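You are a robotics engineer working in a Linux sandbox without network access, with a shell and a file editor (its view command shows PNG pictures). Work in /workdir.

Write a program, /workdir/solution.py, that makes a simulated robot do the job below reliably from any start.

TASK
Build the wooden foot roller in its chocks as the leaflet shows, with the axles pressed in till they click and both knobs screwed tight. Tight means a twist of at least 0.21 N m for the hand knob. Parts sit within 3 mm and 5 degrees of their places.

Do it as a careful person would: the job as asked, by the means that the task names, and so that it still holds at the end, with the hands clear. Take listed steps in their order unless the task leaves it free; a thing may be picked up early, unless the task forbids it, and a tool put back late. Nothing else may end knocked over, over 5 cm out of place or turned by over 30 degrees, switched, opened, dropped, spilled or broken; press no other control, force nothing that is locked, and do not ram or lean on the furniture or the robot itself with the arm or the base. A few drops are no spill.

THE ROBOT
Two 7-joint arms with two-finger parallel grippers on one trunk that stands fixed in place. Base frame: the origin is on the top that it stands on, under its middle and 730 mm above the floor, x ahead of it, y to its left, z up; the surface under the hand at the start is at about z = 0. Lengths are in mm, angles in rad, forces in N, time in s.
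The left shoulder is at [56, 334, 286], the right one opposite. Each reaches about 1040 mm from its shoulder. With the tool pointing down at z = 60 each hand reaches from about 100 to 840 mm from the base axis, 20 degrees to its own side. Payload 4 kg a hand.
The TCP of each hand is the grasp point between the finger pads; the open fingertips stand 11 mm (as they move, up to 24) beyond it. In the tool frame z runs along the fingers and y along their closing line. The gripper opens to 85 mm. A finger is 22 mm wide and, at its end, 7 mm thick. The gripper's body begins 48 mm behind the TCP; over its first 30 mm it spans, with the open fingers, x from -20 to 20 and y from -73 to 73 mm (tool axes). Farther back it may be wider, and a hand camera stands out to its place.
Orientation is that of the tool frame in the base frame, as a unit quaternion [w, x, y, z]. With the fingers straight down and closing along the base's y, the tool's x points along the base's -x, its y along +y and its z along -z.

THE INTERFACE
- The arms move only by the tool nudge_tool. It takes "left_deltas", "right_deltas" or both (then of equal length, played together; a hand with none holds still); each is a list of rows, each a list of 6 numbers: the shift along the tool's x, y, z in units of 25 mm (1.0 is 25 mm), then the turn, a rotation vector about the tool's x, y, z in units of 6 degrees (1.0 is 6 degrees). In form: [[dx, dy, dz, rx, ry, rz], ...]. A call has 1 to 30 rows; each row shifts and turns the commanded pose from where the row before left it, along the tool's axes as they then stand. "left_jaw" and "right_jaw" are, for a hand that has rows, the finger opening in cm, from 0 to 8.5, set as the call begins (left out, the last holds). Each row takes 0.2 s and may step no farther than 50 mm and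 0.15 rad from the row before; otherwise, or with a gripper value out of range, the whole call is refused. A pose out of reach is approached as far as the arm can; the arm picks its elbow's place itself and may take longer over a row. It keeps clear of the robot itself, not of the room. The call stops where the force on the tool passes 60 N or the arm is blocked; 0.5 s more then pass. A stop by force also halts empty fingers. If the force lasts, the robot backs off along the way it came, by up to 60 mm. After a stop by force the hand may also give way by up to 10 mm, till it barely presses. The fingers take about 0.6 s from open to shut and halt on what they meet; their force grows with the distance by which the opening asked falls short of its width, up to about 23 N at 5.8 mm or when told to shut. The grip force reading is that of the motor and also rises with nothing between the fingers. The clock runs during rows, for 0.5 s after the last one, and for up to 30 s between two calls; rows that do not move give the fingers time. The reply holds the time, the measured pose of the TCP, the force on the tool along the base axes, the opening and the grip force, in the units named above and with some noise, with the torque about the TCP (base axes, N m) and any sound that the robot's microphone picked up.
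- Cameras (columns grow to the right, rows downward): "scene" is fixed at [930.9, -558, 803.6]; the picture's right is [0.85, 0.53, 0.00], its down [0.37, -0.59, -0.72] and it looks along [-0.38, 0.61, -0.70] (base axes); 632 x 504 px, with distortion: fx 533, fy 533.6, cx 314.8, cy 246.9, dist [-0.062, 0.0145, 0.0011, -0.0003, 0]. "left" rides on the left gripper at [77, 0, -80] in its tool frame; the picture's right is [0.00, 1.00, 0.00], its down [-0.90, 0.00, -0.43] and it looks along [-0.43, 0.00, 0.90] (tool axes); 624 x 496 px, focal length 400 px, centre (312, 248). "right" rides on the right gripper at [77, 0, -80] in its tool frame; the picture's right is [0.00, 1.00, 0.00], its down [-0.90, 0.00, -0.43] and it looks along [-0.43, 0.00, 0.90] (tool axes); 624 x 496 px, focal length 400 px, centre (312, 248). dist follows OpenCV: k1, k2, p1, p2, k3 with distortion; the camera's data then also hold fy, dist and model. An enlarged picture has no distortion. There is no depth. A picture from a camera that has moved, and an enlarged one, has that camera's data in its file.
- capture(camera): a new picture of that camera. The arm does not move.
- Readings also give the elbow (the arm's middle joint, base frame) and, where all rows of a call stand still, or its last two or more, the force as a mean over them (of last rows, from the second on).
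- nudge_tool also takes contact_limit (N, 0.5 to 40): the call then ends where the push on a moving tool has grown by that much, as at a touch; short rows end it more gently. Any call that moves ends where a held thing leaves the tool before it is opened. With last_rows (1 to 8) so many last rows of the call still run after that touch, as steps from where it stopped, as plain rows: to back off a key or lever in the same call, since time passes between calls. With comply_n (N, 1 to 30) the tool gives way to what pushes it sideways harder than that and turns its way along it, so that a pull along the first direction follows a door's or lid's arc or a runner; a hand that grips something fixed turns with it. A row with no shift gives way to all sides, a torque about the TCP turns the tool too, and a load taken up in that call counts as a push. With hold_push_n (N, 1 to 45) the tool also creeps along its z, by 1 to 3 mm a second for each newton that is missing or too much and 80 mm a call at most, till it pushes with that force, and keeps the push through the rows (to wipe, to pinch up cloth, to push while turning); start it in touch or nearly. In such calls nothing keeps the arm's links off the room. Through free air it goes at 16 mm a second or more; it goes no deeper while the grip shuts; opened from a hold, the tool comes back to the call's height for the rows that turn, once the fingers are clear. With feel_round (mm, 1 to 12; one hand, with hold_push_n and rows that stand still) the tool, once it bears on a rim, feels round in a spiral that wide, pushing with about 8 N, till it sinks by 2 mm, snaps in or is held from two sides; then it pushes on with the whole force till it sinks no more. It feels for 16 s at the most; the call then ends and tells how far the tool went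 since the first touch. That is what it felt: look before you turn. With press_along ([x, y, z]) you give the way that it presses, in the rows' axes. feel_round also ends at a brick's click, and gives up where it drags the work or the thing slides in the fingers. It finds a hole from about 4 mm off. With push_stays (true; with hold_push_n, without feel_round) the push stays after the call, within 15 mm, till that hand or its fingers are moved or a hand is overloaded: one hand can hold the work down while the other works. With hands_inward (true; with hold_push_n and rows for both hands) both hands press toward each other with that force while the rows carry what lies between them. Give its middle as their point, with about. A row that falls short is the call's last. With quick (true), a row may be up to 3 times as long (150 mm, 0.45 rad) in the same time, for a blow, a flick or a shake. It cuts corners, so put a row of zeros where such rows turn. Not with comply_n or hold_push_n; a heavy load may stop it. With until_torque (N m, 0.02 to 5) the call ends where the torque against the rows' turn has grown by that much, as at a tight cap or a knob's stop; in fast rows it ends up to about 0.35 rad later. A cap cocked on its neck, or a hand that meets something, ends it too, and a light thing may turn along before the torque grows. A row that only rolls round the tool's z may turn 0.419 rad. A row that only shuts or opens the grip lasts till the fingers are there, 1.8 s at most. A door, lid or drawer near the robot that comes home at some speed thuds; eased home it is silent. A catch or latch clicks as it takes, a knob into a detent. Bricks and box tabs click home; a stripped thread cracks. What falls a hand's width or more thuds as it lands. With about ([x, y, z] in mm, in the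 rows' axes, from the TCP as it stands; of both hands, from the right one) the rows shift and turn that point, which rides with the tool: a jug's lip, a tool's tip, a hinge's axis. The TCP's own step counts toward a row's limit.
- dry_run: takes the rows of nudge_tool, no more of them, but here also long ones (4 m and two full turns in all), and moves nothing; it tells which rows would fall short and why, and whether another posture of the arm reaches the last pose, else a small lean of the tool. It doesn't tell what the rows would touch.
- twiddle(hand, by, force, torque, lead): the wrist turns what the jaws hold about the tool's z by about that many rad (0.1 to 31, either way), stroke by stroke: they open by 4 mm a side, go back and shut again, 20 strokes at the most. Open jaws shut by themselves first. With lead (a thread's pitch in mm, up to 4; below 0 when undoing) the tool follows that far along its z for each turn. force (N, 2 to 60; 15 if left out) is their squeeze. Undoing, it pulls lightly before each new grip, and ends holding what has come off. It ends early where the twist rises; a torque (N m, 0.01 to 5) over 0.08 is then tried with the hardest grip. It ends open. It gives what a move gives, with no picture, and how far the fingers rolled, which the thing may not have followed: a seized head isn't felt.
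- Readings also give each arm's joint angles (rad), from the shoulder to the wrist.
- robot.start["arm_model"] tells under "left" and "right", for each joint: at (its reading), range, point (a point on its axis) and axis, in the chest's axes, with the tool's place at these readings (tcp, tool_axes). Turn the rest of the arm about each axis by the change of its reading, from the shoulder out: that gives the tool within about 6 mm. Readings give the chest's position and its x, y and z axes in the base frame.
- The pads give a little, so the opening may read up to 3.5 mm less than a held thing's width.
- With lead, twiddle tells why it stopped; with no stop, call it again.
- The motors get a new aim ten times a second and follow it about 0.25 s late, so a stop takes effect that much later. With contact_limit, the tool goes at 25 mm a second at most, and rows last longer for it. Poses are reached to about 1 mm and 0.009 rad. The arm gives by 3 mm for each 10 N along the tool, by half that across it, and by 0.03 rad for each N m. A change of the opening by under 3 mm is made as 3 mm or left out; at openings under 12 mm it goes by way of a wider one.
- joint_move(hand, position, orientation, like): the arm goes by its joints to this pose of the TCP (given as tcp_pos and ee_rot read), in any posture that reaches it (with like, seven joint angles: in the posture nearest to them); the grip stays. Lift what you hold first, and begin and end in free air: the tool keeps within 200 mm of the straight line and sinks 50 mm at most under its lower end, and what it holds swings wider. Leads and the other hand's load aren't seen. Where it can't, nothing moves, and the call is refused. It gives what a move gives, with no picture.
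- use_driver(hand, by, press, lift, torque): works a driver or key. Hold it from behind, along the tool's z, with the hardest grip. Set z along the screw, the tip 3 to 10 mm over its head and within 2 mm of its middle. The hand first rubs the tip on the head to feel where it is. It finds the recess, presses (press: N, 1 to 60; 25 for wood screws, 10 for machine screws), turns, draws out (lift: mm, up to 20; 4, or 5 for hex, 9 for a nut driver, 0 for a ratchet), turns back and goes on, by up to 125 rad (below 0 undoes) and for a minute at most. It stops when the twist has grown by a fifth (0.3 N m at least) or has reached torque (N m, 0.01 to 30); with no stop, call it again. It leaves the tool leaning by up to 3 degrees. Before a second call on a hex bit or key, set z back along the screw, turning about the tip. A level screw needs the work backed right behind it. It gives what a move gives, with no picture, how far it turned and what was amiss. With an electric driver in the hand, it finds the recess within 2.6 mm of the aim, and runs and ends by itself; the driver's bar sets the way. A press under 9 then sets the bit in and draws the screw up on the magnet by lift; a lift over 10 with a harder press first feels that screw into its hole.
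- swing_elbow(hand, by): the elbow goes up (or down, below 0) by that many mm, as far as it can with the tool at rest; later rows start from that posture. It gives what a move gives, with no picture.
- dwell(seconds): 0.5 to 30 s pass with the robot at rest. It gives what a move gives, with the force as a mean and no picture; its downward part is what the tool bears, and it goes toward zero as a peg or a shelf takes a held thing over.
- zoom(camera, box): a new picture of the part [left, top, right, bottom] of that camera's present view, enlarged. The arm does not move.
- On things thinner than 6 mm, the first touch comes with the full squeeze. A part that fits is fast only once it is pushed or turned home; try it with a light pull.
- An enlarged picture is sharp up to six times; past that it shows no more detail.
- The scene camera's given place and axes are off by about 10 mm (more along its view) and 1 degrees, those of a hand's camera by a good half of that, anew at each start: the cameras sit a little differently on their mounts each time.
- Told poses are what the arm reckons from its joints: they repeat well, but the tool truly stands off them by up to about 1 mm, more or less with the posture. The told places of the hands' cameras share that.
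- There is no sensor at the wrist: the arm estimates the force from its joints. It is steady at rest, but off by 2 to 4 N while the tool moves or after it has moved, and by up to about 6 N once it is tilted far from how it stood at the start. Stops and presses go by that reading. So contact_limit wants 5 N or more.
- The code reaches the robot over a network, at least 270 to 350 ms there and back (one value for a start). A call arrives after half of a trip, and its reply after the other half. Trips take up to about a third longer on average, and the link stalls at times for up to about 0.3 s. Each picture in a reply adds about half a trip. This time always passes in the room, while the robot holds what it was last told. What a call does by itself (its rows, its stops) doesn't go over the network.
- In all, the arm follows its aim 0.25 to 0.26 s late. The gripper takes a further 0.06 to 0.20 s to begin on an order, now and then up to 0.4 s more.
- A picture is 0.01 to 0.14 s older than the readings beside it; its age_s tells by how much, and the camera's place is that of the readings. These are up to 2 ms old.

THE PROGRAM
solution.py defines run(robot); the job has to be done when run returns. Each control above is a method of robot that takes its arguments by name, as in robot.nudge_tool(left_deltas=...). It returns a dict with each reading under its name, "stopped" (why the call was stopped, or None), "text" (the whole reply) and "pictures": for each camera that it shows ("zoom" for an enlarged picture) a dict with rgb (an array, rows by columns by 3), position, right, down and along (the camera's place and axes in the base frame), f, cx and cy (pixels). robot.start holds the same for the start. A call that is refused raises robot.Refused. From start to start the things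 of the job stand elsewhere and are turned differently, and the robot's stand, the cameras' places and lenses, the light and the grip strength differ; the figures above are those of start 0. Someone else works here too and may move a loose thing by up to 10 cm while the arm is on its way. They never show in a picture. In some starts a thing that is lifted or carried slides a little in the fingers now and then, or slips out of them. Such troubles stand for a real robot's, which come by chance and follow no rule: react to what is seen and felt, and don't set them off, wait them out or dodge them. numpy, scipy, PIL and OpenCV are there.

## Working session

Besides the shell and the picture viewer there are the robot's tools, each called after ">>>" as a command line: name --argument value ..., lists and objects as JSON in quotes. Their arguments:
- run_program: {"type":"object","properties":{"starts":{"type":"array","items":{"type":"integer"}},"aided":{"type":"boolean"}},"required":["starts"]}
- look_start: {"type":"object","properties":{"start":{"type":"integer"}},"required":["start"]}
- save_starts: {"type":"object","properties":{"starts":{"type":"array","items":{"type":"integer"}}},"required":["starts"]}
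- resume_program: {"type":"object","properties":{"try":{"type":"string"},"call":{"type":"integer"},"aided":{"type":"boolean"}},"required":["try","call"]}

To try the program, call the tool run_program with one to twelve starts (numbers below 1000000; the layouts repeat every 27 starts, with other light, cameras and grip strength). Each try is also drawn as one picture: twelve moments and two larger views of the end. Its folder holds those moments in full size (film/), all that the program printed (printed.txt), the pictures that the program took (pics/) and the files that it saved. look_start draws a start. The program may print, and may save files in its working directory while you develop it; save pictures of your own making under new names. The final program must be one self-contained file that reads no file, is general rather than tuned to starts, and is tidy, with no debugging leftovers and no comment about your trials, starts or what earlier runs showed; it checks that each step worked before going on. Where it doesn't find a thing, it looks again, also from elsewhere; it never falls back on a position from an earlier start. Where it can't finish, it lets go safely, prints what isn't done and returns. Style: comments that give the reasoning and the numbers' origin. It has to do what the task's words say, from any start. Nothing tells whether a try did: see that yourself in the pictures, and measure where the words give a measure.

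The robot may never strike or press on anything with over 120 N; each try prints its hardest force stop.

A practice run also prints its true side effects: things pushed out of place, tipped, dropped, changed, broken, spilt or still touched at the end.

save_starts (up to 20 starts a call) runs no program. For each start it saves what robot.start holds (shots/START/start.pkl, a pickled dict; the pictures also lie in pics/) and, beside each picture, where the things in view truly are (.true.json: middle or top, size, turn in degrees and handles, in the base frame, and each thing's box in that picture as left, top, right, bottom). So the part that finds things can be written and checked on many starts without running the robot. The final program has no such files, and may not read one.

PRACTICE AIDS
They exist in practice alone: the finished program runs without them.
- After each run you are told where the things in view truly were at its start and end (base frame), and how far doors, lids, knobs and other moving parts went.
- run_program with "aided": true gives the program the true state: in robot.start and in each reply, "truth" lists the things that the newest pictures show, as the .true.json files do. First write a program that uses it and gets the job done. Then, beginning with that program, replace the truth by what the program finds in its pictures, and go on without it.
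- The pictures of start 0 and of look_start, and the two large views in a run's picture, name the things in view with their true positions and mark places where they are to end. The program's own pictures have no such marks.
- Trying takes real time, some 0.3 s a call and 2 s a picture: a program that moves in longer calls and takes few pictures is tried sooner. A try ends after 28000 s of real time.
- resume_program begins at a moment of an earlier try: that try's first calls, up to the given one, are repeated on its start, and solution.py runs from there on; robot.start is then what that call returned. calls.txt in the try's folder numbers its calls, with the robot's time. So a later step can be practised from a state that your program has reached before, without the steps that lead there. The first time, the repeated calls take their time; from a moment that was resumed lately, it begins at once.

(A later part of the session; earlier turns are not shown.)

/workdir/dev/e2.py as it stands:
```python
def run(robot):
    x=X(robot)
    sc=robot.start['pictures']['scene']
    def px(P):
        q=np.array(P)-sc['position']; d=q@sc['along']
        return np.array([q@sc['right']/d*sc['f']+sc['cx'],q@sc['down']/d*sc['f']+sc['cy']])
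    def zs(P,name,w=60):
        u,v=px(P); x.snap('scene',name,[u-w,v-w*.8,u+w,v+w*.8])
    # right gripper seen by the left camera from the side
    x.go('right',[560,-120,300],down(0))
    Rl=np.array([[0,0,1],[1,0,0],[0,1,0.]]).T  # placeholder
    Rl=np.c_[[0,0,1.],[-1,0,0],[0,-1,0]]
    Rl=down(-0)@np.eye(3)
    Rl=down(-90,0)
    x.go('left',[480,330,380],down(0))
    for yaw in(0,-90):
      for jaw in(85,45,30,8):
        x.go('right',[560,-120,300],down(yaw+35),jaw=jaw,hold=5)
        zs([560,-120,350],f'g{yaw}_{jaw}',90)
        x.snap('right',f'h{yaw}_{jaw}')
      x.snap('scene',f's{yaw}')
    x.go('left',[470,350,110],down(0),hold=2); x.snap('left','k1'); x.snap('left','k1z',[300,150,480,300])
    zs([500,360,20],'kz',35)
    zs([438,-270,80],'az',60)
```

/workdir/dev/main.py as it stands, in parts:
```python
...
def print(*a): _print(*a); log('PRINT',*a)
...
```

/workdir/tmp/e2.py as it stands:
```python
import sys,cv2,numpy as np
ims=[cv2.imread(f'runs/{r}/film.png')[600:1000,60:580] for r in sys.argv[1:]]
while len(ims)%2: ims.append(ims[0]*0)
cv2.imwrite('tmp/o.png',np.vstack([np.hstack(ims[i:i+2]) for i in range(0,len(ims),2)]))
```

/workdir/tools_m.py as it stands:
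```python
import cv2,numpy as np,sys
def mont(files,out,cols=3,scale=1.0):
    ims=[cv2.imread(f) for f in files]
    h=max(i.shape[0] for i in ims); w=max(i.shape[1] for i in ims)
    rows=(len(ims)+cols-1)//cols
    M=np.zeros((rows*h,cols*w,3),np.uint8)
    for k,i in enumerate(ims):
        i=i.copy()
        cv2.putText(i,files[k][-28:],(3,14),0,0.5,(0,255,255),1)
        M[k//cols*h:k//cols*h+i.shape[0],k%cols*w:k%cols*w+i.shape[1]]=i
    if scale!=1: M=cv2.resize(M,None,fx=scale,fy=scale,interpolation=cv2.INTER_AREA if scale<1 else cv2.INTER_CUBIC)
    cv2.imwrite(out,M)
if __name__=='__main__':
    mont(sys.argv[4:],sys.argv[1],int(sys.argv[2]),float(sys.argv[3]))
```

View /workdir/tmp/o.png

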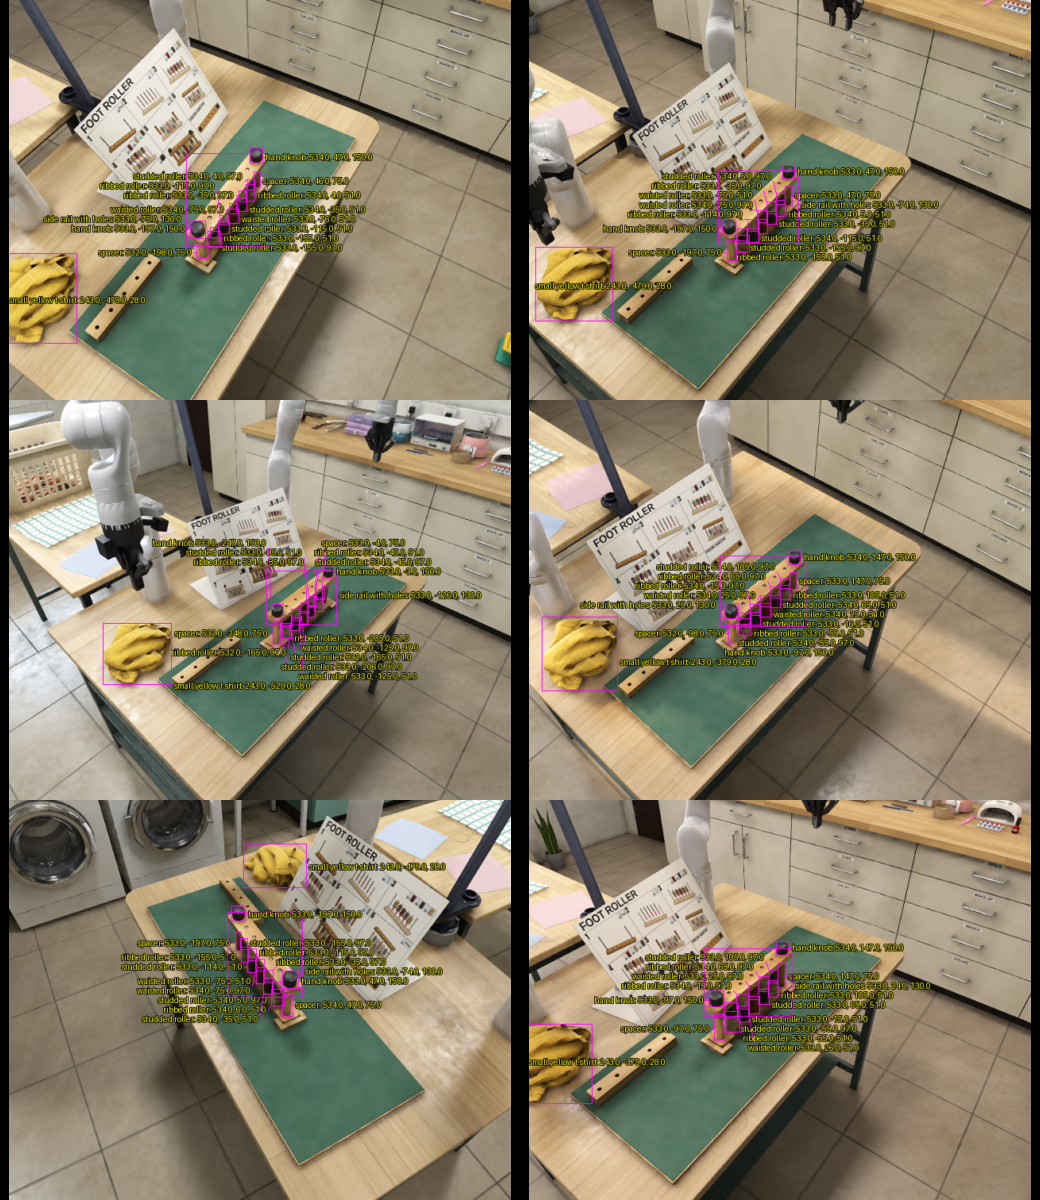

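```bash
cd /workdir && r=runs/037_start222; ls $r/pics | head -5; ls $r/pics | wc -l; awk '$4!="nudge_tool" && $4!="dry_run"{printf "%s:%s:%s ", $1,$2,substr($4,1,4)}' $r/calls.txt | fold -w 220; echo; ls $r/pics | grep png | tr '\n' ' ' | fold -w 220
```

```text
000_left.json
000_left.png
000_right.json
000_right.png
000_scene.json
266
2:4.0:join 4:8.0:join 6:12.1:capt 8:14.9:capt 10:17.7:capt 12:20.5:capt 14:23.7:capt 16:25.9:capt 19:34.8:capt 21:37.3:capt 23:40.1:capt 25:42.9:capt 27:45.9:capt 29:48.1:capt 31:52.2:capt 33:54.3:capt 35:56.4:capt 37:58
.5:capt 39:60.8:capt 42:67.5:capt 44:69.7:capt 46:71.8:capt 48:73.9:capt 50:76.1:capt 52:82.5:capt 54:84.6:capt 56:86.8:capt 58:89.0:capt 60:91.2:capt 62:94.5:capt 64:96.7:capt 66:98.7:capt 68:101.0:capt 70:103.4:capt 73
:108.2:capt 75:110.3:capt 77:112.4:capt 79:114.7:capt 81:116.9:capt 83:120.3:capt 85:122.4:capt 87:124.7:capt 89:126.8:capt 91:129.1:capt 94:159.8:capt 100:173.2:capt 114:200.8:capt 120:214.1:capt 134:240.6:capt 140:253.
5:capt 154:282.4:capt 160:295.7:capt 166:311.3:capt 179:330.7:capt 185:343.4:capt 192:361.1:capt 204:382.9:capt 218:414.1:capt 224:427.6:join 227:437.1:join 229:439.6:capt 231:441.7:capt 233:444.0:capt 235:446.2:capt 237
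:448.3:capt 240:455.1:capt 242:457.4:capt 244:459.5:capt 246:461.6:capt 248:463.9:capt 250:470.9:capt 252:473.2:capt 254:475.4:capt 256:477.7:capt 258:479.8:capt 260:483.1:capt 262:485.3:capt 264:487.7:capt 266:489.8:cap
t 268:492.0:capt 271:497.1:capt 273:499.4:capt 275:501.9:capt 277:504.0:capt 279:506.1:capt 281:509.7:capt 283:511.8:capt 285:514.0:capt 287:516.3:capt 289:518.6:capt 292:555.8:capt 307:595.3:capt 321:625.6:capt 335:655.
5:capt 349:688.5:capt 363:718.0:capt 377:746.7:capt 392:779.9:capt 501:964.0:capt 523:1009.0:capt 537:1037.9:capt 551:1069.3:capt 564:1100.4:capt 569:1111.5:capt 586:1146.1:capt 603:1185.0:join 606:1189.5:join 608:1191.8
:capt 610:1194.2:capt 612:1197.0:capt 614:1199.2:capt 616:1201.3:capt 619:1208.3:capt 621:1210.3:capt 623:1212.5:capt 625:1214.7:capt 627:1217.1:capt 630:1223.6:capt 642:1311.9:twid 644:1379.5:twid 646:1427.5:twid 671:14
73.4:capt 675:1482.2:capt 692:1519.8:capt 695:1522.1:capt 698:1524.3:capt 711:1567.6:join 713:1570.3:join 715:1572.5:capt 717:1574.7:capt 719:1576.8:capt 721:1578.9:capt 723:1581.1:capt 726:1587.9:capt 728:1589.9:capt 73
0:1592.1:capt 732:1594.1:capt 734:1596.3:capt 738:1609.4:capt 742:1618.6:capt 763:1664.2:capt 777:1763.2:twid 780:1840.6:twid 783:1868.0:twid 
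000_left.png 000_right.png 000_scene.png 008_left.png 010_left.png 013_left.png 015_left.png 018_left.png 020_left.png 024_right.png 027_right.png 029_right.png 032_right.png 034_right.png 037_right.png 039_right.png 042
_right.png 044_right.png 046_right.png 049_right.png 053_left.png 055_left.png 057_left.png 060_left.png 062_left.png 065_left.png 067_left.png 069_left.png 072_left.png 074_left.png 077_left.png 079_left.png 081_left.pn
g 084_left.png 086_left.png 090_right.png 092_right.png 094_right.png 097_right.png 099_right.png 102_right.png 104_right.png 106_right.png 109_right.png 111_right.png 115_right.png 122_right.png 139_right.png 146_right.
png 162_right.png 169_right.png 185_right.png 192_right.png 199_right.png 213_right.png 220_right.png 227_right.png 241_right.png 256_right.png 268_right.png 270_right.png 272_right.png 274_right.png 276_right.png 280_le
ft.png 282_left.png 284_left.png 286_left.png 288_left.png 290_left.png 292_left.png 294_left.png 297_left.png 299_left.png 301_left.png 303_left.png 305_left.png 307_left.png 309_left.png 312_right.png 314_right.png 316
_right.png 319_right.png 321_right.png 323_right.png 325_right.png 327_right.png 329_right.png 331_right.png 335_right.png 351_left.png 366_left.png 381_left.png 396_left.png 410_left.png 425_left.png 441_right.png 554_r
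ight.png 577_right.png 591_right.png 606_right.png 620_right.png 625_right.png 642_left.png 665_right.png 667_right.png 669_right.png 671_right.png 673_right.png 676_left.png 678_left.png 680_left.png 682_left.png 684_le
ft.png 688_left.png 732_right.png 736_left.png 753_left.png 756_left.png 759_left.png 777_right.png 779_right.png 781_right.png 783_right.png 785_right.png 788_left.png 790_left.png 792_left.png 794_left.png 796_left.png
 800_right.png 804_left.png 826_right.png 
```

```bash
cd /workdir && r=runs/037_start222; sed -n 586,604p $r/calls.txt | tr '\n' ';'; echo; sed -n 692,712p $r/calls.txt | tr '\n' ';'; p=$r/pics; python3 tools_m.py tmp/o.png 4 0.5 $p/256_right.png $p/642_left.png $p/684_left.png $p/688_left.png $p/732_right.png $p/736_left.png $p/753_left.png $p/759_left.png $p/796_left.png $p/800_right.png $p/804_left.png $p/826_right.png
```

```text
586 1146.1 s capture;587 1147.4 s nudge_tool;588 1148.8 s nudge_tool;589 1150.0 s nudge_tool;590 1151.0 s nudge_tool;591 1157.4 s nudge_tool;592 1159.6 s nudge_tool;593 1161.3 s nudge_tool;594 1163.1 s nudge_tool;595 1165.3 s nudge_tool;596 1167.3 s nudge_tool;597 1168.4 s nudge_tool;598 1170.8 s nudge_tool;599 1173.0 s nudge_tool;600 1175.1 s nudge_tool;601 1177.0 s nudge_tool;602 1179.8 s nudge_tool;603 1185.0 s joint_move;604 1186.8 s nudge_tool;
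692 1519.8 s capture;693 1520.5 s dry_run;694 1521.7 s nudge_tool;695 1522.1 s capture;696 1522.8 s dry_run;697 1524.0 s nudge_tool;698 1524.3 s capture;699 1530.9 s nudge_tool;700 1532.5 s nudge_tool;701 1533.8 s nudge_tool;702 1534.8 s nudge_tool;703 1541.5 s nudge_tool;704 1543.5 s nudge_tool;705 1545.1 s nudge_tool;706 1547.0 s nudge_tool;707 1547.9 s dry_run;708 1551.6 s nudge_tool;709 1553.2 s nudge_tool;710 1555.0 s nudge_tool;711 1567.6 s joint_move;712 1568.8 s nudge_tool;
```

View /workdir/tmp/o.png

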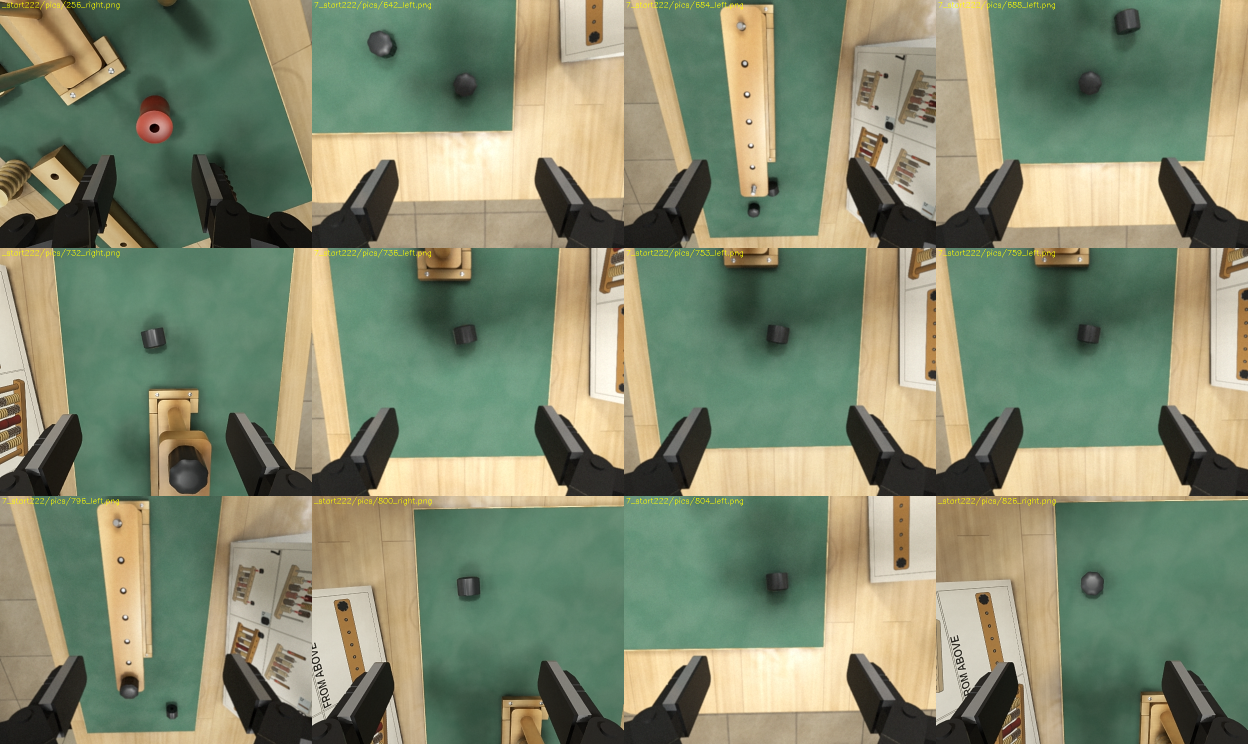

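>>> run_program --starts '[240,241,242,228,229,230,231]'

```text
start 240: the program ran to its end; ended at 35 s after 20 calls; force stops 0; side effects: none; picture: runs/038_start240/film.png
truly, at the start (base frame, mm): ribbed roller middle [677.0, -169.0, 35.0], turned 61.0 degrees; studded roller middle [620.0, 312.0, 35.0], turned -4.0 degrees; waisted roller middle [600.0, 245.0, 35.0], turned -101.0 degrees; studded roller middle [716.0, -416.0, 15.0], turned 91.0 degrees; ribbed roller middle [553.0, 285.0, 35.0], turned 90.0 degrees; studded roller middle [354.0, -327.0, 23.0], turned 28.0 degrees; ribbed roller middle [394.0, -402.0, 35.0], turned 123.0 degrees; waisted roller middle [678.0, -290.0, 35.0], turned -79.0 degrees; ribbed roller middle [502.0, 305.0, 35.0], turned -72.0 degrees; spacer middle [633.0, -195.0, 59.0], turned 90.0 degrees; spacer middle [633.0, 45.0, 59.0], turned 90.0 degrees; side rail with holes middle [423.0, -75.0, 20.0], turned 90.0 degrees; axle middle [438.0, -465.0, 76.0], turned 90.0 degrees; axle middle [438.0, -420.0, 76.0], turned 90.0 degrees; axle middle [438.0, -375.0, 76.0], turned 90.0 degrees; axle middle [438.0, -330.0, 76.0], turned 90.0 degrees
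truly, at the end (base frame, mm): ribbed roller middle [677.0, -169.0, 35.0], turned 61.0 degrees; studded roller middle [620.0, 312.0, 35.0], turned -4.0 degrees; waisted roller middle [600.0, 245.0, 35.0], turned -101.0 degrees; studded roller middle [716.0, -416.0, 15.0], turned 91.0 degrees; ribbed roller middle [553.0, 285.0, 35.0], turned 90.0 degrees; studded roller middle [354.0, -327.0, 23.0], turned 28.0 degrees; ribbed roller middle [394.0, -402.0, 35.0], turned 123.0 degrees; waisted roller middle [678.0, -290.0, 35.0], turned -79.0 degrees; ribbed roller middle [502.0, 305.0, 35.0], turned -72.0 degrees; spacer middle [633.0, -195.0, 59.0], turned 90.0 degrees; spacer middle [633.0, 45.0, 59.0], turned 90.0 degrees; side rail with holes middle [423.0, -75.0, 20.0], turned 90.0 degrees; axle middle [438.0, -465.0, 76.0], turned 90.0 degrees; axle middle [438.0, -420.0, 76.0], turned 90.0 degrees; axle middle [438.0, -375.0, 76.0], turned 90.0 degrees; axle middle [438.0, -330.0, 76.0], turned 90.0 degrees
Not finished, as the base rail's holes are not to be seen. Not done: axles, lower rollers, upper rollers, spacers, top rail, knobs.

start 241: the program ran to its end; ended at 1217 s after 433 calls; force stops 0; side effects: none; picture: runs/038_start241/film.png
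truly, at the start (base frame, mm): ribbed roller middle [608.0, -235.0, 35.0], turned -10.0 degrees; studded roller middle [501.0, 236.0, 35.0], turned 164.0 degrees; waisted roller middle [619.0, 305.0, 35.0], turned -83.0 degrees; studded roller middle [490.0, -286.0, 35.0], turned 60.0 degrees; ribbed roller middle [578.0, 246.0, 35.0], turned -71.0 degrees; studded roller middle [677.0, -425.0, 35.0], turned -13.0 degrees; ribbed roller middle [684.0, -105.0, 35.0], turned 19.0 degrees; waisted roller middle [688.0, -353.0, 35.0], turned 65.0 degrees; ribbed roller middle [555.0, 164.0, 35.0], turned 97.0 degrees; studded roller middle [615.0, 174.0, 35.0], turned -171.0 degrees; spacer middle [633.0, -195.0, 59.0], turned 90.0 degrees; spacer middle [633.0, 45.0, 59.0], turned 90.0 degrees; side rail with holes middle [440.0, -19.0, 20.0], turned 76.0 degrees; axle middle [438.0, -465.0, 76.0], turned 90.0 degrees; axle middle [438.0, -420.0, 76.0], turned 90.0 degrees; axle middle [438.0, -375.0, 76.0], turned 90.0 degrees
truly, at the end (base frame, mm): ribbed roller middle [533.0, -115.0, 97.0], turned 50.0 degrees; studded roller middle [533.0, -35.0, 51.0], turned -149.0 degrees; waisted roller middle [533.0, -75.0, 97.0], turned -83.0 degrees; studded roller middle [533.0, -155.0, 97.0], turned 139.0 degrees; ribbed roller middle [533.0, 5.0, 51.0], turned -44.0 degrees; studded roller middle [533.0, -116.0, 51.0], turned -24.0 degrees; ribbed roller middle [533.0, -155.0, 51.0], turned 15.0 degrees; waisted roller middle [533.0, -75.0, 51.0], turned 60.0 degrees; ribbed roller middle [533.0, -36.0, 97.0], turned 96.0 degrees; studded roller middle [534.0, 5.0, 97.0], turned -129.0 degrees; spacer middle [532.0, -197.0, 75.0], turned 90.0 degrees; spacer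 middle [533.0, 47.0, 75.0], turned 90.0 degrees; side rail with holes middle [533.0, -74.0, 130.0], turned 90.0 degrees; hand knob middle [533.0, -197.0, 150.0], turned -48.0 degrees; hand knob middle [533.0, 47.0, 150.0], turned -57.0 degrees; small yellow t-shirt middle [243.0, -479.0, 28.0], its own corners (two of the hem, then the upper outer ends) [[306.0, -497.0, 2.0], [277.0, -410.0, 2.0], [247.0, -383.0, 1.0], [287.0, -561.0, 1.0]], the middle of its top edge [143.0, -458.0, 2.0], 20% lying open
The foot roller is built.

start 242: the program ran to its end; ended at 1219 s after 435 calls; force stops 0; side effects: none; picture: runs/038_start242/film.png
truly, at the start (base frame, mm): ribbed roller middle [384.0, -283.0, 35.0], turned 31.0 degrees; studded roller middle [606.0, 280.0, 35.0], turned -125.0 degrees; waisted roller middle [573.0, 177.0, 35.0], turned 155.0 degrees; studded roller middle [475.0, -419.0, 35.0], turned -84.0 degrees; ribbed roller middle [517.0, 191.0, 35.0], turned 107.0 degrees; studded roller middle [616.0, -14.0, 35.0], turned -175.0 degrees; ribbed roller middle [675.0, -431.0, 35.0], turned -62.0 degrees; waisted roller middle [593.0, -220.0, 35.0], turned -5.0 degrees; ribbed roller middle [625.0, 213.0, 35.0], turned 78.0 degrees; studded roller middle [457.0, 116.0, 35.0], turned 10.0 degrees; spacer middle [633.0, -195.0, 59.0], turned 90.0 degrees; spacer middle [633.0, 45.0, 59.0], turned 90.0 degrees; side rail with holes middle [423.0, -75.0, 20.0], turned 90.0 degrees; axle middle [438.0, -465.0, 76.0], turned 90.0 degrees; axle middle [438.0, -420.0, 76.0], turned 90.0 degrees; axle middle [438.0, -375.0, 76.0], turned 90.0 degrees
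truly, at the end (base frame, mm): ribbed roller middle [532.0, -115.0, 97.0], turned -55.0 degrees; studded roller middle [534.0, 5.0, 97.0], turned -126.0 degrees; waisted roller middle [533.0, -75.0, 51.0], turned 54.0 degrees; studded roller middle [532.0, -115.0, 51.0], turned 19.0 degrees; ribbed roller middle [533.0, -35.0, 97.0], turned 107.0 degrees; studded roller middle [533.0, -36.0, 51.0], turned -126.0 degrees; ribbed roller middle [533.0, -155.0, 51.0], turned -52.0 degrees; waisted roller middle [533.0, -76.0, 97.0], turned 76.0 degrees; ribbed roller middle [534.0, 5.0, 51.0], turned 93.0 degrees; studded roller middle [532.0, -155.0, 97.0], turned 17.0 degrees; spacer middle [532.0, -198.0, 75.0], turned 90.0 degrees; spacer middle [534.0, 47.0, 75.0], turned 90.0 degrees; side rail with holes middle [533.0, -75.0, 130.0], turned 90.0 degrees; hand knob middle [533.0, -197.0, 150.0], turned -8.0 degrees; hand knob middle [533.0, 47.0, 150.0], turned -120.0 degrees; small yellow t-shirt middle [243.0, -479.0, 28.0], its own corners (two of the hem, then the upper outer ends) [[306.0, -497.0, 2.0], [277.0, -410.0, 2.0], [247.0, -383.0, 1.0], [287.0, -561.0, 1.0]], the middle of its top edge [143.0, -458.0, 2.0], 20% lying open
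The foot roller is built.

start 228: the program ran to its end; ended at 1305 s after 463 calls; force stops 0; side effects: none; picture: runs/038_start228/film.png
truly, at the start (base frame, mm): ribbed roller middle [680.0, -169.0, 35.0], turned -88.0 degrees; studded roller middle [611.0, 263.0, 35.0], turned -8.0 degrees; waisted roller middle [447.0, 188.0, 35.0], turned 73.0 degrees; studded roller middle [382.0, -407.0, 35.0], turned 58.0 degrees; ribbed roller middle [553.0, 285.0, 35.0], turned 90.0 degrees; studded roller middle [609.0, -427.0, 35.0], turned 159.0 degrees; ribbed roller middle [644.0, -341.0, 35.0], turned 7.0 degrees; waisted roller middle [495.0, -392.0, 35.0], turned 14.0 degrees; ribbed roller middle [591.0, 205.0, 35.0], turned 68.0 degrees; studded roller middle [485.0, 311.0, 35.0], turned -80.0 degrees; spacer middle [633.0, -195.0, 59.0], turned 90.0 degrees; spacer middle [633.0, 45.0, 59.0], turned 90.0 degrees; side rail with holes middle [423.0, -75.0, 20.0], turned 90.0 degrees; axle middle [438.0, -465.0, 76.0], turned 90.0 degrees; axle middle [438.0, -420.0, 76.0], turned 90.0 degrees; axle middle [438.0, -375.0, 76.0], turned 90.0 degrees
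truly, at the end (base frame, mm): ribbed roller middle [533.0, -115.0, 97.0], turned -52.0 degrees; studded roller middle [533.0, -35.0, 51.0], turned -16.0 degrees; waisted roller middle [533.0, -75.0, 97.0], turned 73.0 degrees; studded roller middle [533.0, -155.0, 97.0], turned 148.0 degrees; ribbed roller middle [533.0, 5.0, 51.0], turned 18.0 degrees; studded roller middle [533.0, -115.0, 51.0], turned 163.0 degrees; ribbed roller middle [533.0, -155.0, 51.0], turned 13.0 degrees; waisted roller middle [533.0, -76.0, 51.0], turned 94.0 degrees; ribbed roller middle [533.0, -35.0, 97.0], turned 68.0 degrees; studded roller middle [533.0, 5.0, 97.0], turned -141.0 degrees; spacer middle [532.0, -198.0, 75.0], turned 108.0 degrees; spacer middle [534.0, 47.0, 75.0], turned 90.0 degrees; side rail with holes middle [532.0, -75.0, 130.0], turned 90.0 degrees; hand knob middle [533.0, 47.0, 150.0], turned 11.0 degrees; hand knob middle [533.0, -197.0, 150.0], turned 110.0 degrees; small yellow t-shirt middle [243.0, -479.0, 28.0], its own corners (two of the hem, then the upper outer ends) [[306.0, -497.0, 2.0], [277.0, -410.0, 2.0], [247.0, -383.0, 1.0], [287.0, -561.0, 1.0]], the middle of its top edge [143.0, -458.0, 2.0], 20% lying open
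Setback: the fingers shut to 0 mm where 32 were expected.
The foot roller is built.

start 229: the program ran to its end; ended at 1209 s after 436 calls; force stops 0; side effects: none; picture: runs/038_start229/film.png
truly, at the start (base frame, mm): ribbed roller middle [631.0, -311.0, 35.0], turned 53.0 degrees; studded roller middle [498.0, 413.0, 35.0], turned 157.0 degrees; waisted roller middle [604.0, 309.0, 35.0], turned 40.0 degrees; studded roller middle [555.0, -300.0, 35.0], turned 23.0 degrees; ribbed roller middle [546.0, 264.0, 35.0], turned -134.0 degrees; studded roller middle [505.0, -186.0, 35.0], turned 93.0 degrees; ribbed roller middle [592.0, -119.0, 35.0], turned 10.0 degrees; waisted roller middle [682.0, -95.0, 35.0], turned -68.0 degrees; ribbed roller middle [609.0, 240.0, 35.0], turned -170.0 degrees; studded roller middle [553.0, 315.0, 35.0], turned 90.0 degrees; spacer middle [633.0, -95.0, 59.0], turned 90.0 degrees; spacer middle [633.0, 145.0, 59.0], turned 90.0 degrees; side rail with holes middle [423.0, 25.0, 20.0], turned 90.0 degrees; axle middle [438.0, -365.0, 76.0], turned 90.0 degrees; axle middle [438.0, -320.0, 76.0], turned 90.0 degrees; axle middle [438.0, -275.0, 76.0], turned 90.0 degrees
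truly, at the end (base frame, mm): ribbed roller middle [533.0, -55.0, 51.0], turned 18.0 degrees; studded roller middle [533.0, 65.0, 51.0], turned 165.0 degrees; waisted roller middle [532.0, 25.0, 97.0], turned 40.0 degrees; studded roller middle [533.0, -16.0, 51.0], turned 18.0 degrees; ribbed roller middle [534.0, 65.0, 97.0], turned -134.0 degrees; studded roller middle [533.0, -55.0, 97.0], turned 92.0 degrees; ribbed roller middle [533.0, -15.0, 97.0], turned -91.0 degrees; waisted roller middle [533.0, 24.0, 51.0], turned 13.0 degrees; ribbed roller middle [534.0, 105.0, 51.0], turned 162.0 degrees; spacer middle [532.0, -97.0, 75.0], turned 89.0 degrees; spacer middle [534.0, 147.0, 75.0], turned 89.0 degrees; side rail with holes middle [533.0, 26.0, 130.0], turned 89.0 degrees; hand knob middle [533.0, 147.0, 150.0], turned -65.0 degrees; hand knob middle [533.0, -97.0, 150.0], turned 80.0 degrees; small yellow t-shirt middle [243.0, -379.0, 28.0], its own corners (two of the hem, then the upper outer ends) [[306.0, -397.0, 2.0], [277.0, -310.0, 2.0], [247.0, -283.0, 1.0], [287.0, -461.0, 1.0]], the middle of its top edge [143.0, -358.0, 2.0], 20% lying open
The foot roller is built.

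start 230: the program ran to its end; ended at 1228 s after 451 calls; force stops 0; side effects: none; picture: runs/038_start230/film.png
truly, at the start (base frame, mm): ribbed roller middle [607.0, 33.0, 35.0], turned 24.0 degrees; studded roller middle [504.0, 323.0, 35.0], turned -155.0 degrees; waisted roller middle [553.0, 245.0, 35.0], turned 90.0 degrees; studded roller middle [487.0, -155.0, 35.0], turned 69.0 degrees; ribbed roller middle [500.0, 256.0, 35.0], turned -9.0 degrees; studded roller middle [665.0, 64.0, 35.0], turned 70.0 degrees; ribbed roller middle [381.0, -323.0, 35.0], turned 104.0 degrees; waisted roller middle [681.0, -111.0, 35.0], turned -60.0 degrees; ribbed roller middle [628.0, 245.0, 35.0], turned 90.0 degrees; studded roller middle [530.0, 408.0, 35.0], turned -56.0 degrees; spacer middle [633.0, -95.0, 59.0], turned 90.0 degrees; spacer middle [633.0, 145.0, 59.0], turned 90.0 degrees; side rail with holes middle [408.0, 50.0, 20.0], turned 85.0 degrees; axle middle [438.0, -365.0, 76.0], turned 90.0 degrees; axle middle [438.0, -320.0, 76.0], turned 90.0 degrees; axle middle [438.0, -275.0, 76.0], turned 90.0 degrees
truly, at the end (base frame, mm): ribbed roller middle [534.0, 105.0, 51.0], turned 76.0 degrees; studded roller middle [534.0, 105.0, 97.0], turned -157.0 degrees; waisted roller middle [533.0, 25.0, 97.0], turned 40.0 degrees; studded roller middle [533.0, -15.0, 51.0], turned 105.0 degrees; ribbed roller middle [532.0, -15.0, 97.0], turned 11.0 degrees; studded roller middle [533.0, -55.0, 97.0], turned 70.0 degrees; ribbed roller middle [533.0, -55.0, 51.0], turned -160.0 degrees; waisted roller middle [533.0, 25.0, 51.0], turned -115.0 degrees; ribbed roller middle [533.0, 65.0, 97.0], turned 128.0 degrees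; studded roller middle [533.0, 66.0, 51.0], turned -53.0 degrees; spacer middle [533.0, -96.0, 75.0], turned 90.0 degrees; spacer middle [534.0, 147.0, 75.0], turned 89.0 degrees; side rail with holes middle [533.0, 24.0, 130.0], turned 89.0 degrees; hand knob middle [533.0, -97.0, 150.0], turned 162.0 degrees; hand knob middle [534.0, 147.0, 150.0], turned -139.0 degrees; small yellow t-shirt middle [243.0, -379.0, 28.0], its own corners (two of the hem, then the upper outer ends) [[306.0, -397.0, 2.0], [277.0, -310.0, 2.0], [247.0, -283.0, 1.0], [287.0, -461.0, 1.0]], the middle of its top edge [143.0, -358.0, 2.0], 20% lying open
The foot roller is built.

start 231: the program ran to its end; ended at 1488 s after 565 calls; force stops 0; side effects: none; picture: runs/038_start231/film.png
truly, at the start (base frame, mm): ribbed roller middle [655.0, -143.0, 35.0], turned -54.0 degrees; studded roller middle [605.0, 346.0, 35.0], turned -16.0 degrees; waisted roller middle [453.0, 256.0, 35.0], turned -55.0 degrees; studded roller middle [402.0, -207.0, 35.0], turned 174.0 degrees; ribbed roller middle [581.0, 219.0, 35.0], turned -164.0 degrees; studded roller middle [619.0, -53.0, 35.0], turned 14.0 degrees; ribbed roller middle [503.0, -298.0, 35.0], turned 174.0 degrees; waisted roller middle [662.0, -243.0, 35.0], turned -174.0 degrees; ribbed roller middle [545.0, 351.0, 35.0], turned -9.0 degrees; studded roller middle [571.0, 286.0, 35.0], turned 140.0 degrees; spacer middle [633.0, -95.0, 59.0], turned 90.0 degrees; spacer middle [633.0, 145.0, 59.0], turned 90.0 degrees; side rail with holes middle [423.0, 25.0, 20.0], turned 90.0 degrees; axle middle [438.0, -365.0, 76.0], turned 90.0 degrees; axle middle [438.0, -320.0, 76.0], turned 90.0 degrees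; axle middle [438.0, -275.0, 76.0], turned 90.0 degrees
truly, at the end (base frame, mm): ribbed roller middle [533.0, -15.0, 97.0], turned -54.0 degrees; studded roller middle [533.0, 65.0, 51.0], turned -21.0 degrees; waisted roller middle [534.0, 24.0, 51.0], turned -50.0 degrees; ribbed roller middle [533.0, 64.0, 97.0], turned 175.0 degrees; studded roller middle [533.0, -15.0, 51.0], turned 23.0 degrees; ribbed roller middle [533.0, -56.0, 51.0], turned 133.0 degrees; waisted roller middle [534.0, 25.0, 97.0], turned -175.0 degrees; ribbed roller middle [534.0, 105.0, 51.0], turned -67.0 degrees; spacer middle [532.0, -98.0, 75.0], turned 89.0 degrees; spacer middle [533.0, 147.0, 75.0], turned 90.0 degrees; side rail with holes middle [533.0, 25.0, 130.0], turned 90.0 degrees; hand knob middle [534.0, 147.0, 150.0], turned -52.0 degrees; hand knob middle [533.0, -97.0, 150.0], turned 130.0 degrees; small yellow t-shirt middle [243.0, -379.0, 28.0], its own corners (two of the hem, then the upper outer ends) [[306.0, -397.0, 2.0], [277.0, -310.0, 2.0], [247.0, -283.0, 1.0], [287.0, -461.0, 1.0]], the middle of its top edge [143.0, -358.0, 2.0], 20% lying open
Setback: the fingers shut to 0 mm where 32 were expected.
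Setback: a part slipped out of the left hand.
The foot roller is built.
```

```bash
cd /workdir && python3 tmp/e2.py 038_start240 038_start241 038_start242 038_start228 038_start229 038_start230 038_start231 && python3 - <<'E'
import cv2,glob,numpy as np
rows=[]
for r in ('038_start229','038_start231'):
    f=sorted(glob.glob(f'runs/{r}/film/*.png'))
    print(f[-4:], cv2.imread(f[-1]).shape, cv2.imread(f'runs/{r}/film.png').shape)
    rows.append(np.hstack([cv2.imread(f[-1]),cv2.imread(f[-3])]))
cv2.imwrite('tmp/o2.png',np.vstack(rows))
E
```

```text
['runs/038_start229/film/08_684s.png', 'runs/038_start229/film/09_883s.png', 'runs/038_start229/film/10_1059s.png', 'runs/038_start229/film/11_1209s.png'] (400, 640, 3) (1000, 1280, 3)
['runs/038_start231/film/08_879s.png', 'runs/038_start231/film/09_1051s.png', 'runs/038_start231/film/10_1306s.png', 'runs/038_start231/film/11_1488s.png'] (400, 640, 3) (1000, 1280, 3)
```

View /workdir/tmp/o.png

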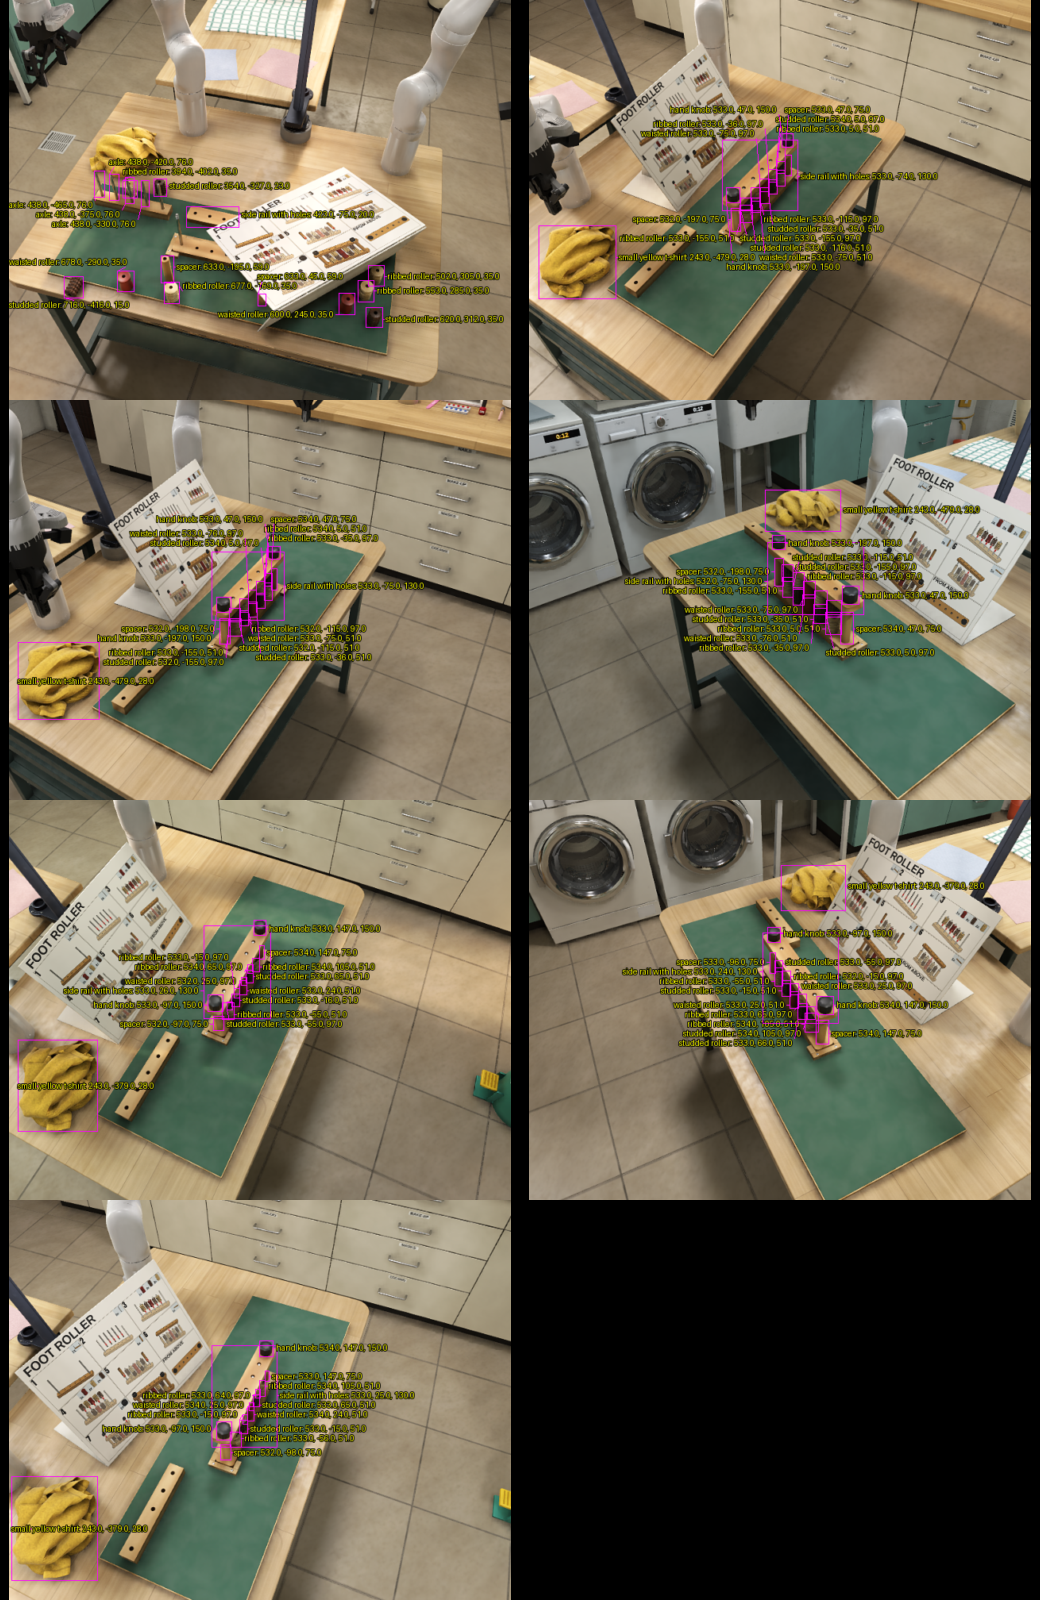

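View /workdir/tmp/o2.png

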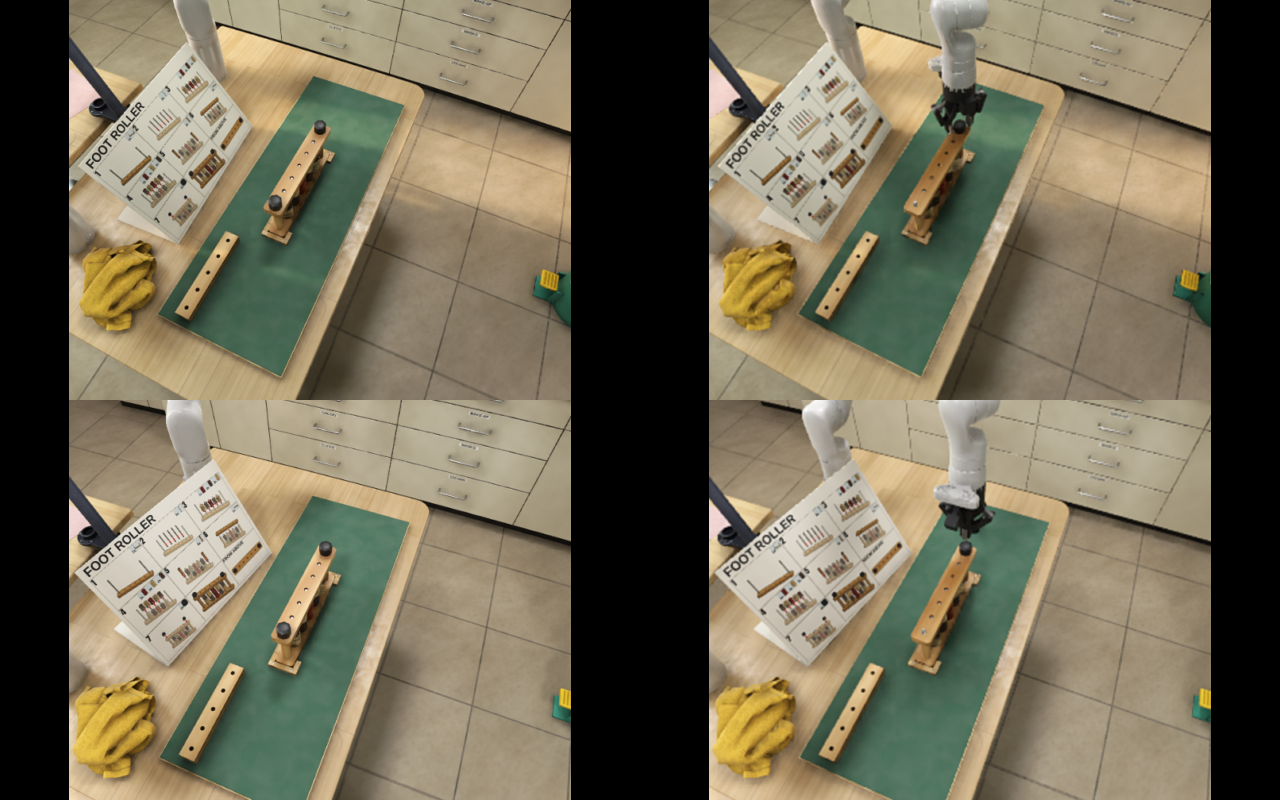

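```bash
cd /workdir && for r in 038_start229 038_start231; do ls runs/$r/pics/*.png | tail -7 | tr '\n' ' '; echo; done; python3 tools_m.py tmp/o.png 4 0.6 $(ls runs/038_start229/pics/*.png | tail -6 | head -4) $(ls runs/038_start231/pics/*.png | tail -6 | head -4) && python3 - <<'E'
import cv2,glob,numpy as np
rows=[]
for r in ('038_start229','038_start231'):
    f=sorted(glob.glob(f'runs/{r}/film/*.png'))
    print(f[5:9])
    rows.append(np.hstack([cv2.resize(cv2.imread(x)[90:290,220:400],None,fx=2,fy=2,interpolation=cv2.INTER_CUBIC) for x in f[5:9]]))
cv2.imwrite('tmp/o2.png',np.vstack(rows))
E
```

```text
runs/038_start229/pics/344_left.png runs/038_start229/pics/359_left.png runs/038_start229/pics/375_right.png runs/038_start229/pics/388_right.png runs/038_start229/pics/394_right.png runs/038_start229/pics/412_left.png runs/038_start229/pics/455_left.png 
runs/038_start231/pics/521_left.png runs/038_start231/pics/523_left.png runs/038_start231/pics/525_left.png runs/038_start231/pics/528_left.png runs/038_start231/pics/531_left.png runs/038_start231/pics/549_left.png runs/038_start231/pics/568_left.png 
['runs/038_start229/film/05_241s.png', 'runs/038_start229/film/06_374s.png', 'runs/038_start229/film/07_523s.png', 'runs/038_start229/film/08_684s.png']
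['runs/038_start231/film/05_308s.png', 'runs/038_start231/film/06_487s.png', 'runs/038_start231/film/07_684s.png', 'runs/038_start231/film/08_879s.png']
```

View /workdir/tmp/o.png

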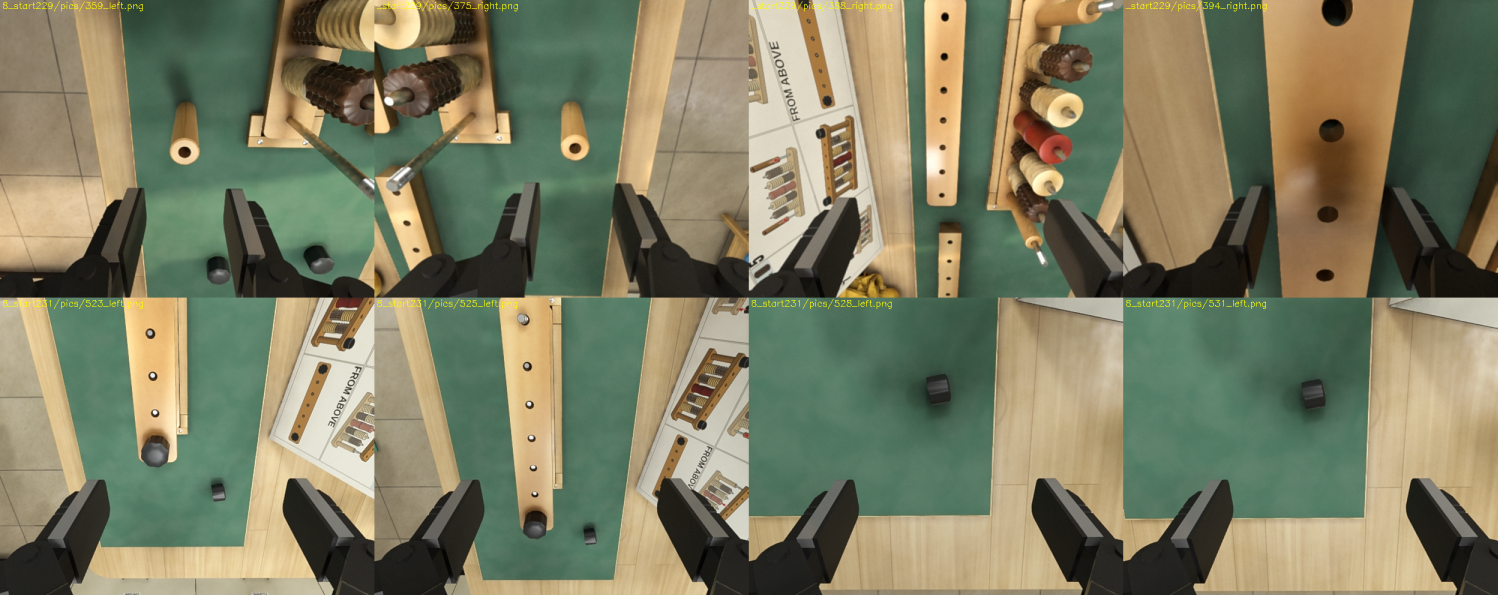

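View /workdir/tmp/o2.png

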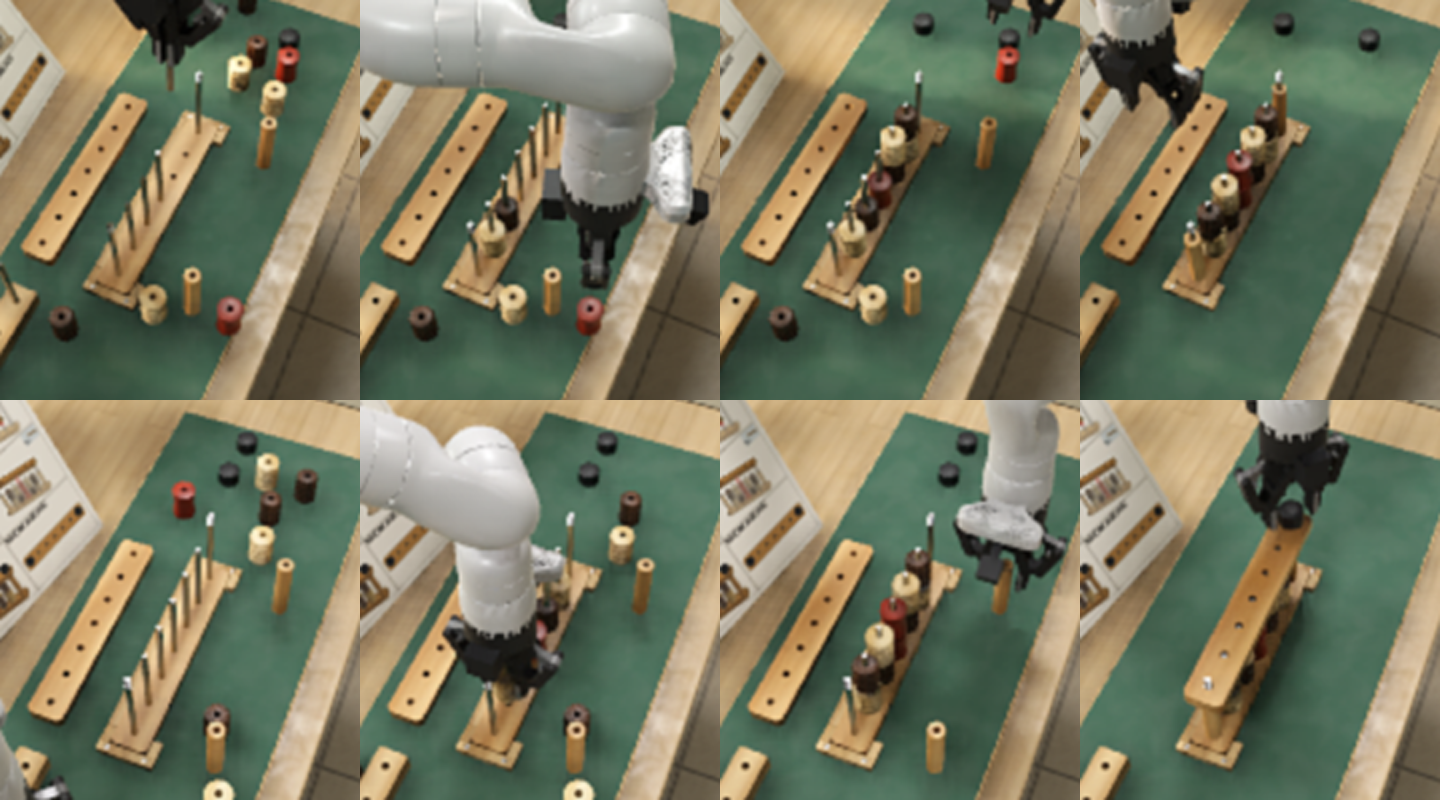

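```bash
cd /workdir && md5sum solution.py runs/03[678]_*/solution.py | awk '{print $1}' | sort | uniq -c; grep -nEi "open\(|pickle|imread|imwrite|\.save|truth|aided|debug|todo|trial|layout|start [0-9]|earlier run|sleep" solution.py; grep -n "^import\|^from\|print(" solution.py; cat runs/03[678]_*/printed.txt | sort | uniq -c
```

```text
     20 a16629bc06f5389f52d8974efdee0ef5
5:import collections
6:import functools
7:import itertools
9:import cv2
10:import numpy as np
11:from scipy import ndimage
12:from scipy.optimize import least_squares
13:from scipy.spatial.transform import Rotation
1262:                print(f"Setback: {setback}.")
1294:                    print(f"Setback: {setback}.")
1810:        print(f"Not finished, as {trouble}. Not done: {', '.join(undone)}.")
1814:        print("The foot roller is built.")
      1 Not finished, as the base rail's holes are not to be seen. Not done: axles, lower rollers, upper rollers, spacers, top rail, knobs.
      2 Setback: a part slipped out of the left hand.
      1 Setback: a part slipped out of the right hand.
      7 Setback: the fingers shut to 0 mm where 32 were expected.
      1 Setback: the fingers shut to 8 mm where 32 were expected.
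     18 The foot roller is built.
```

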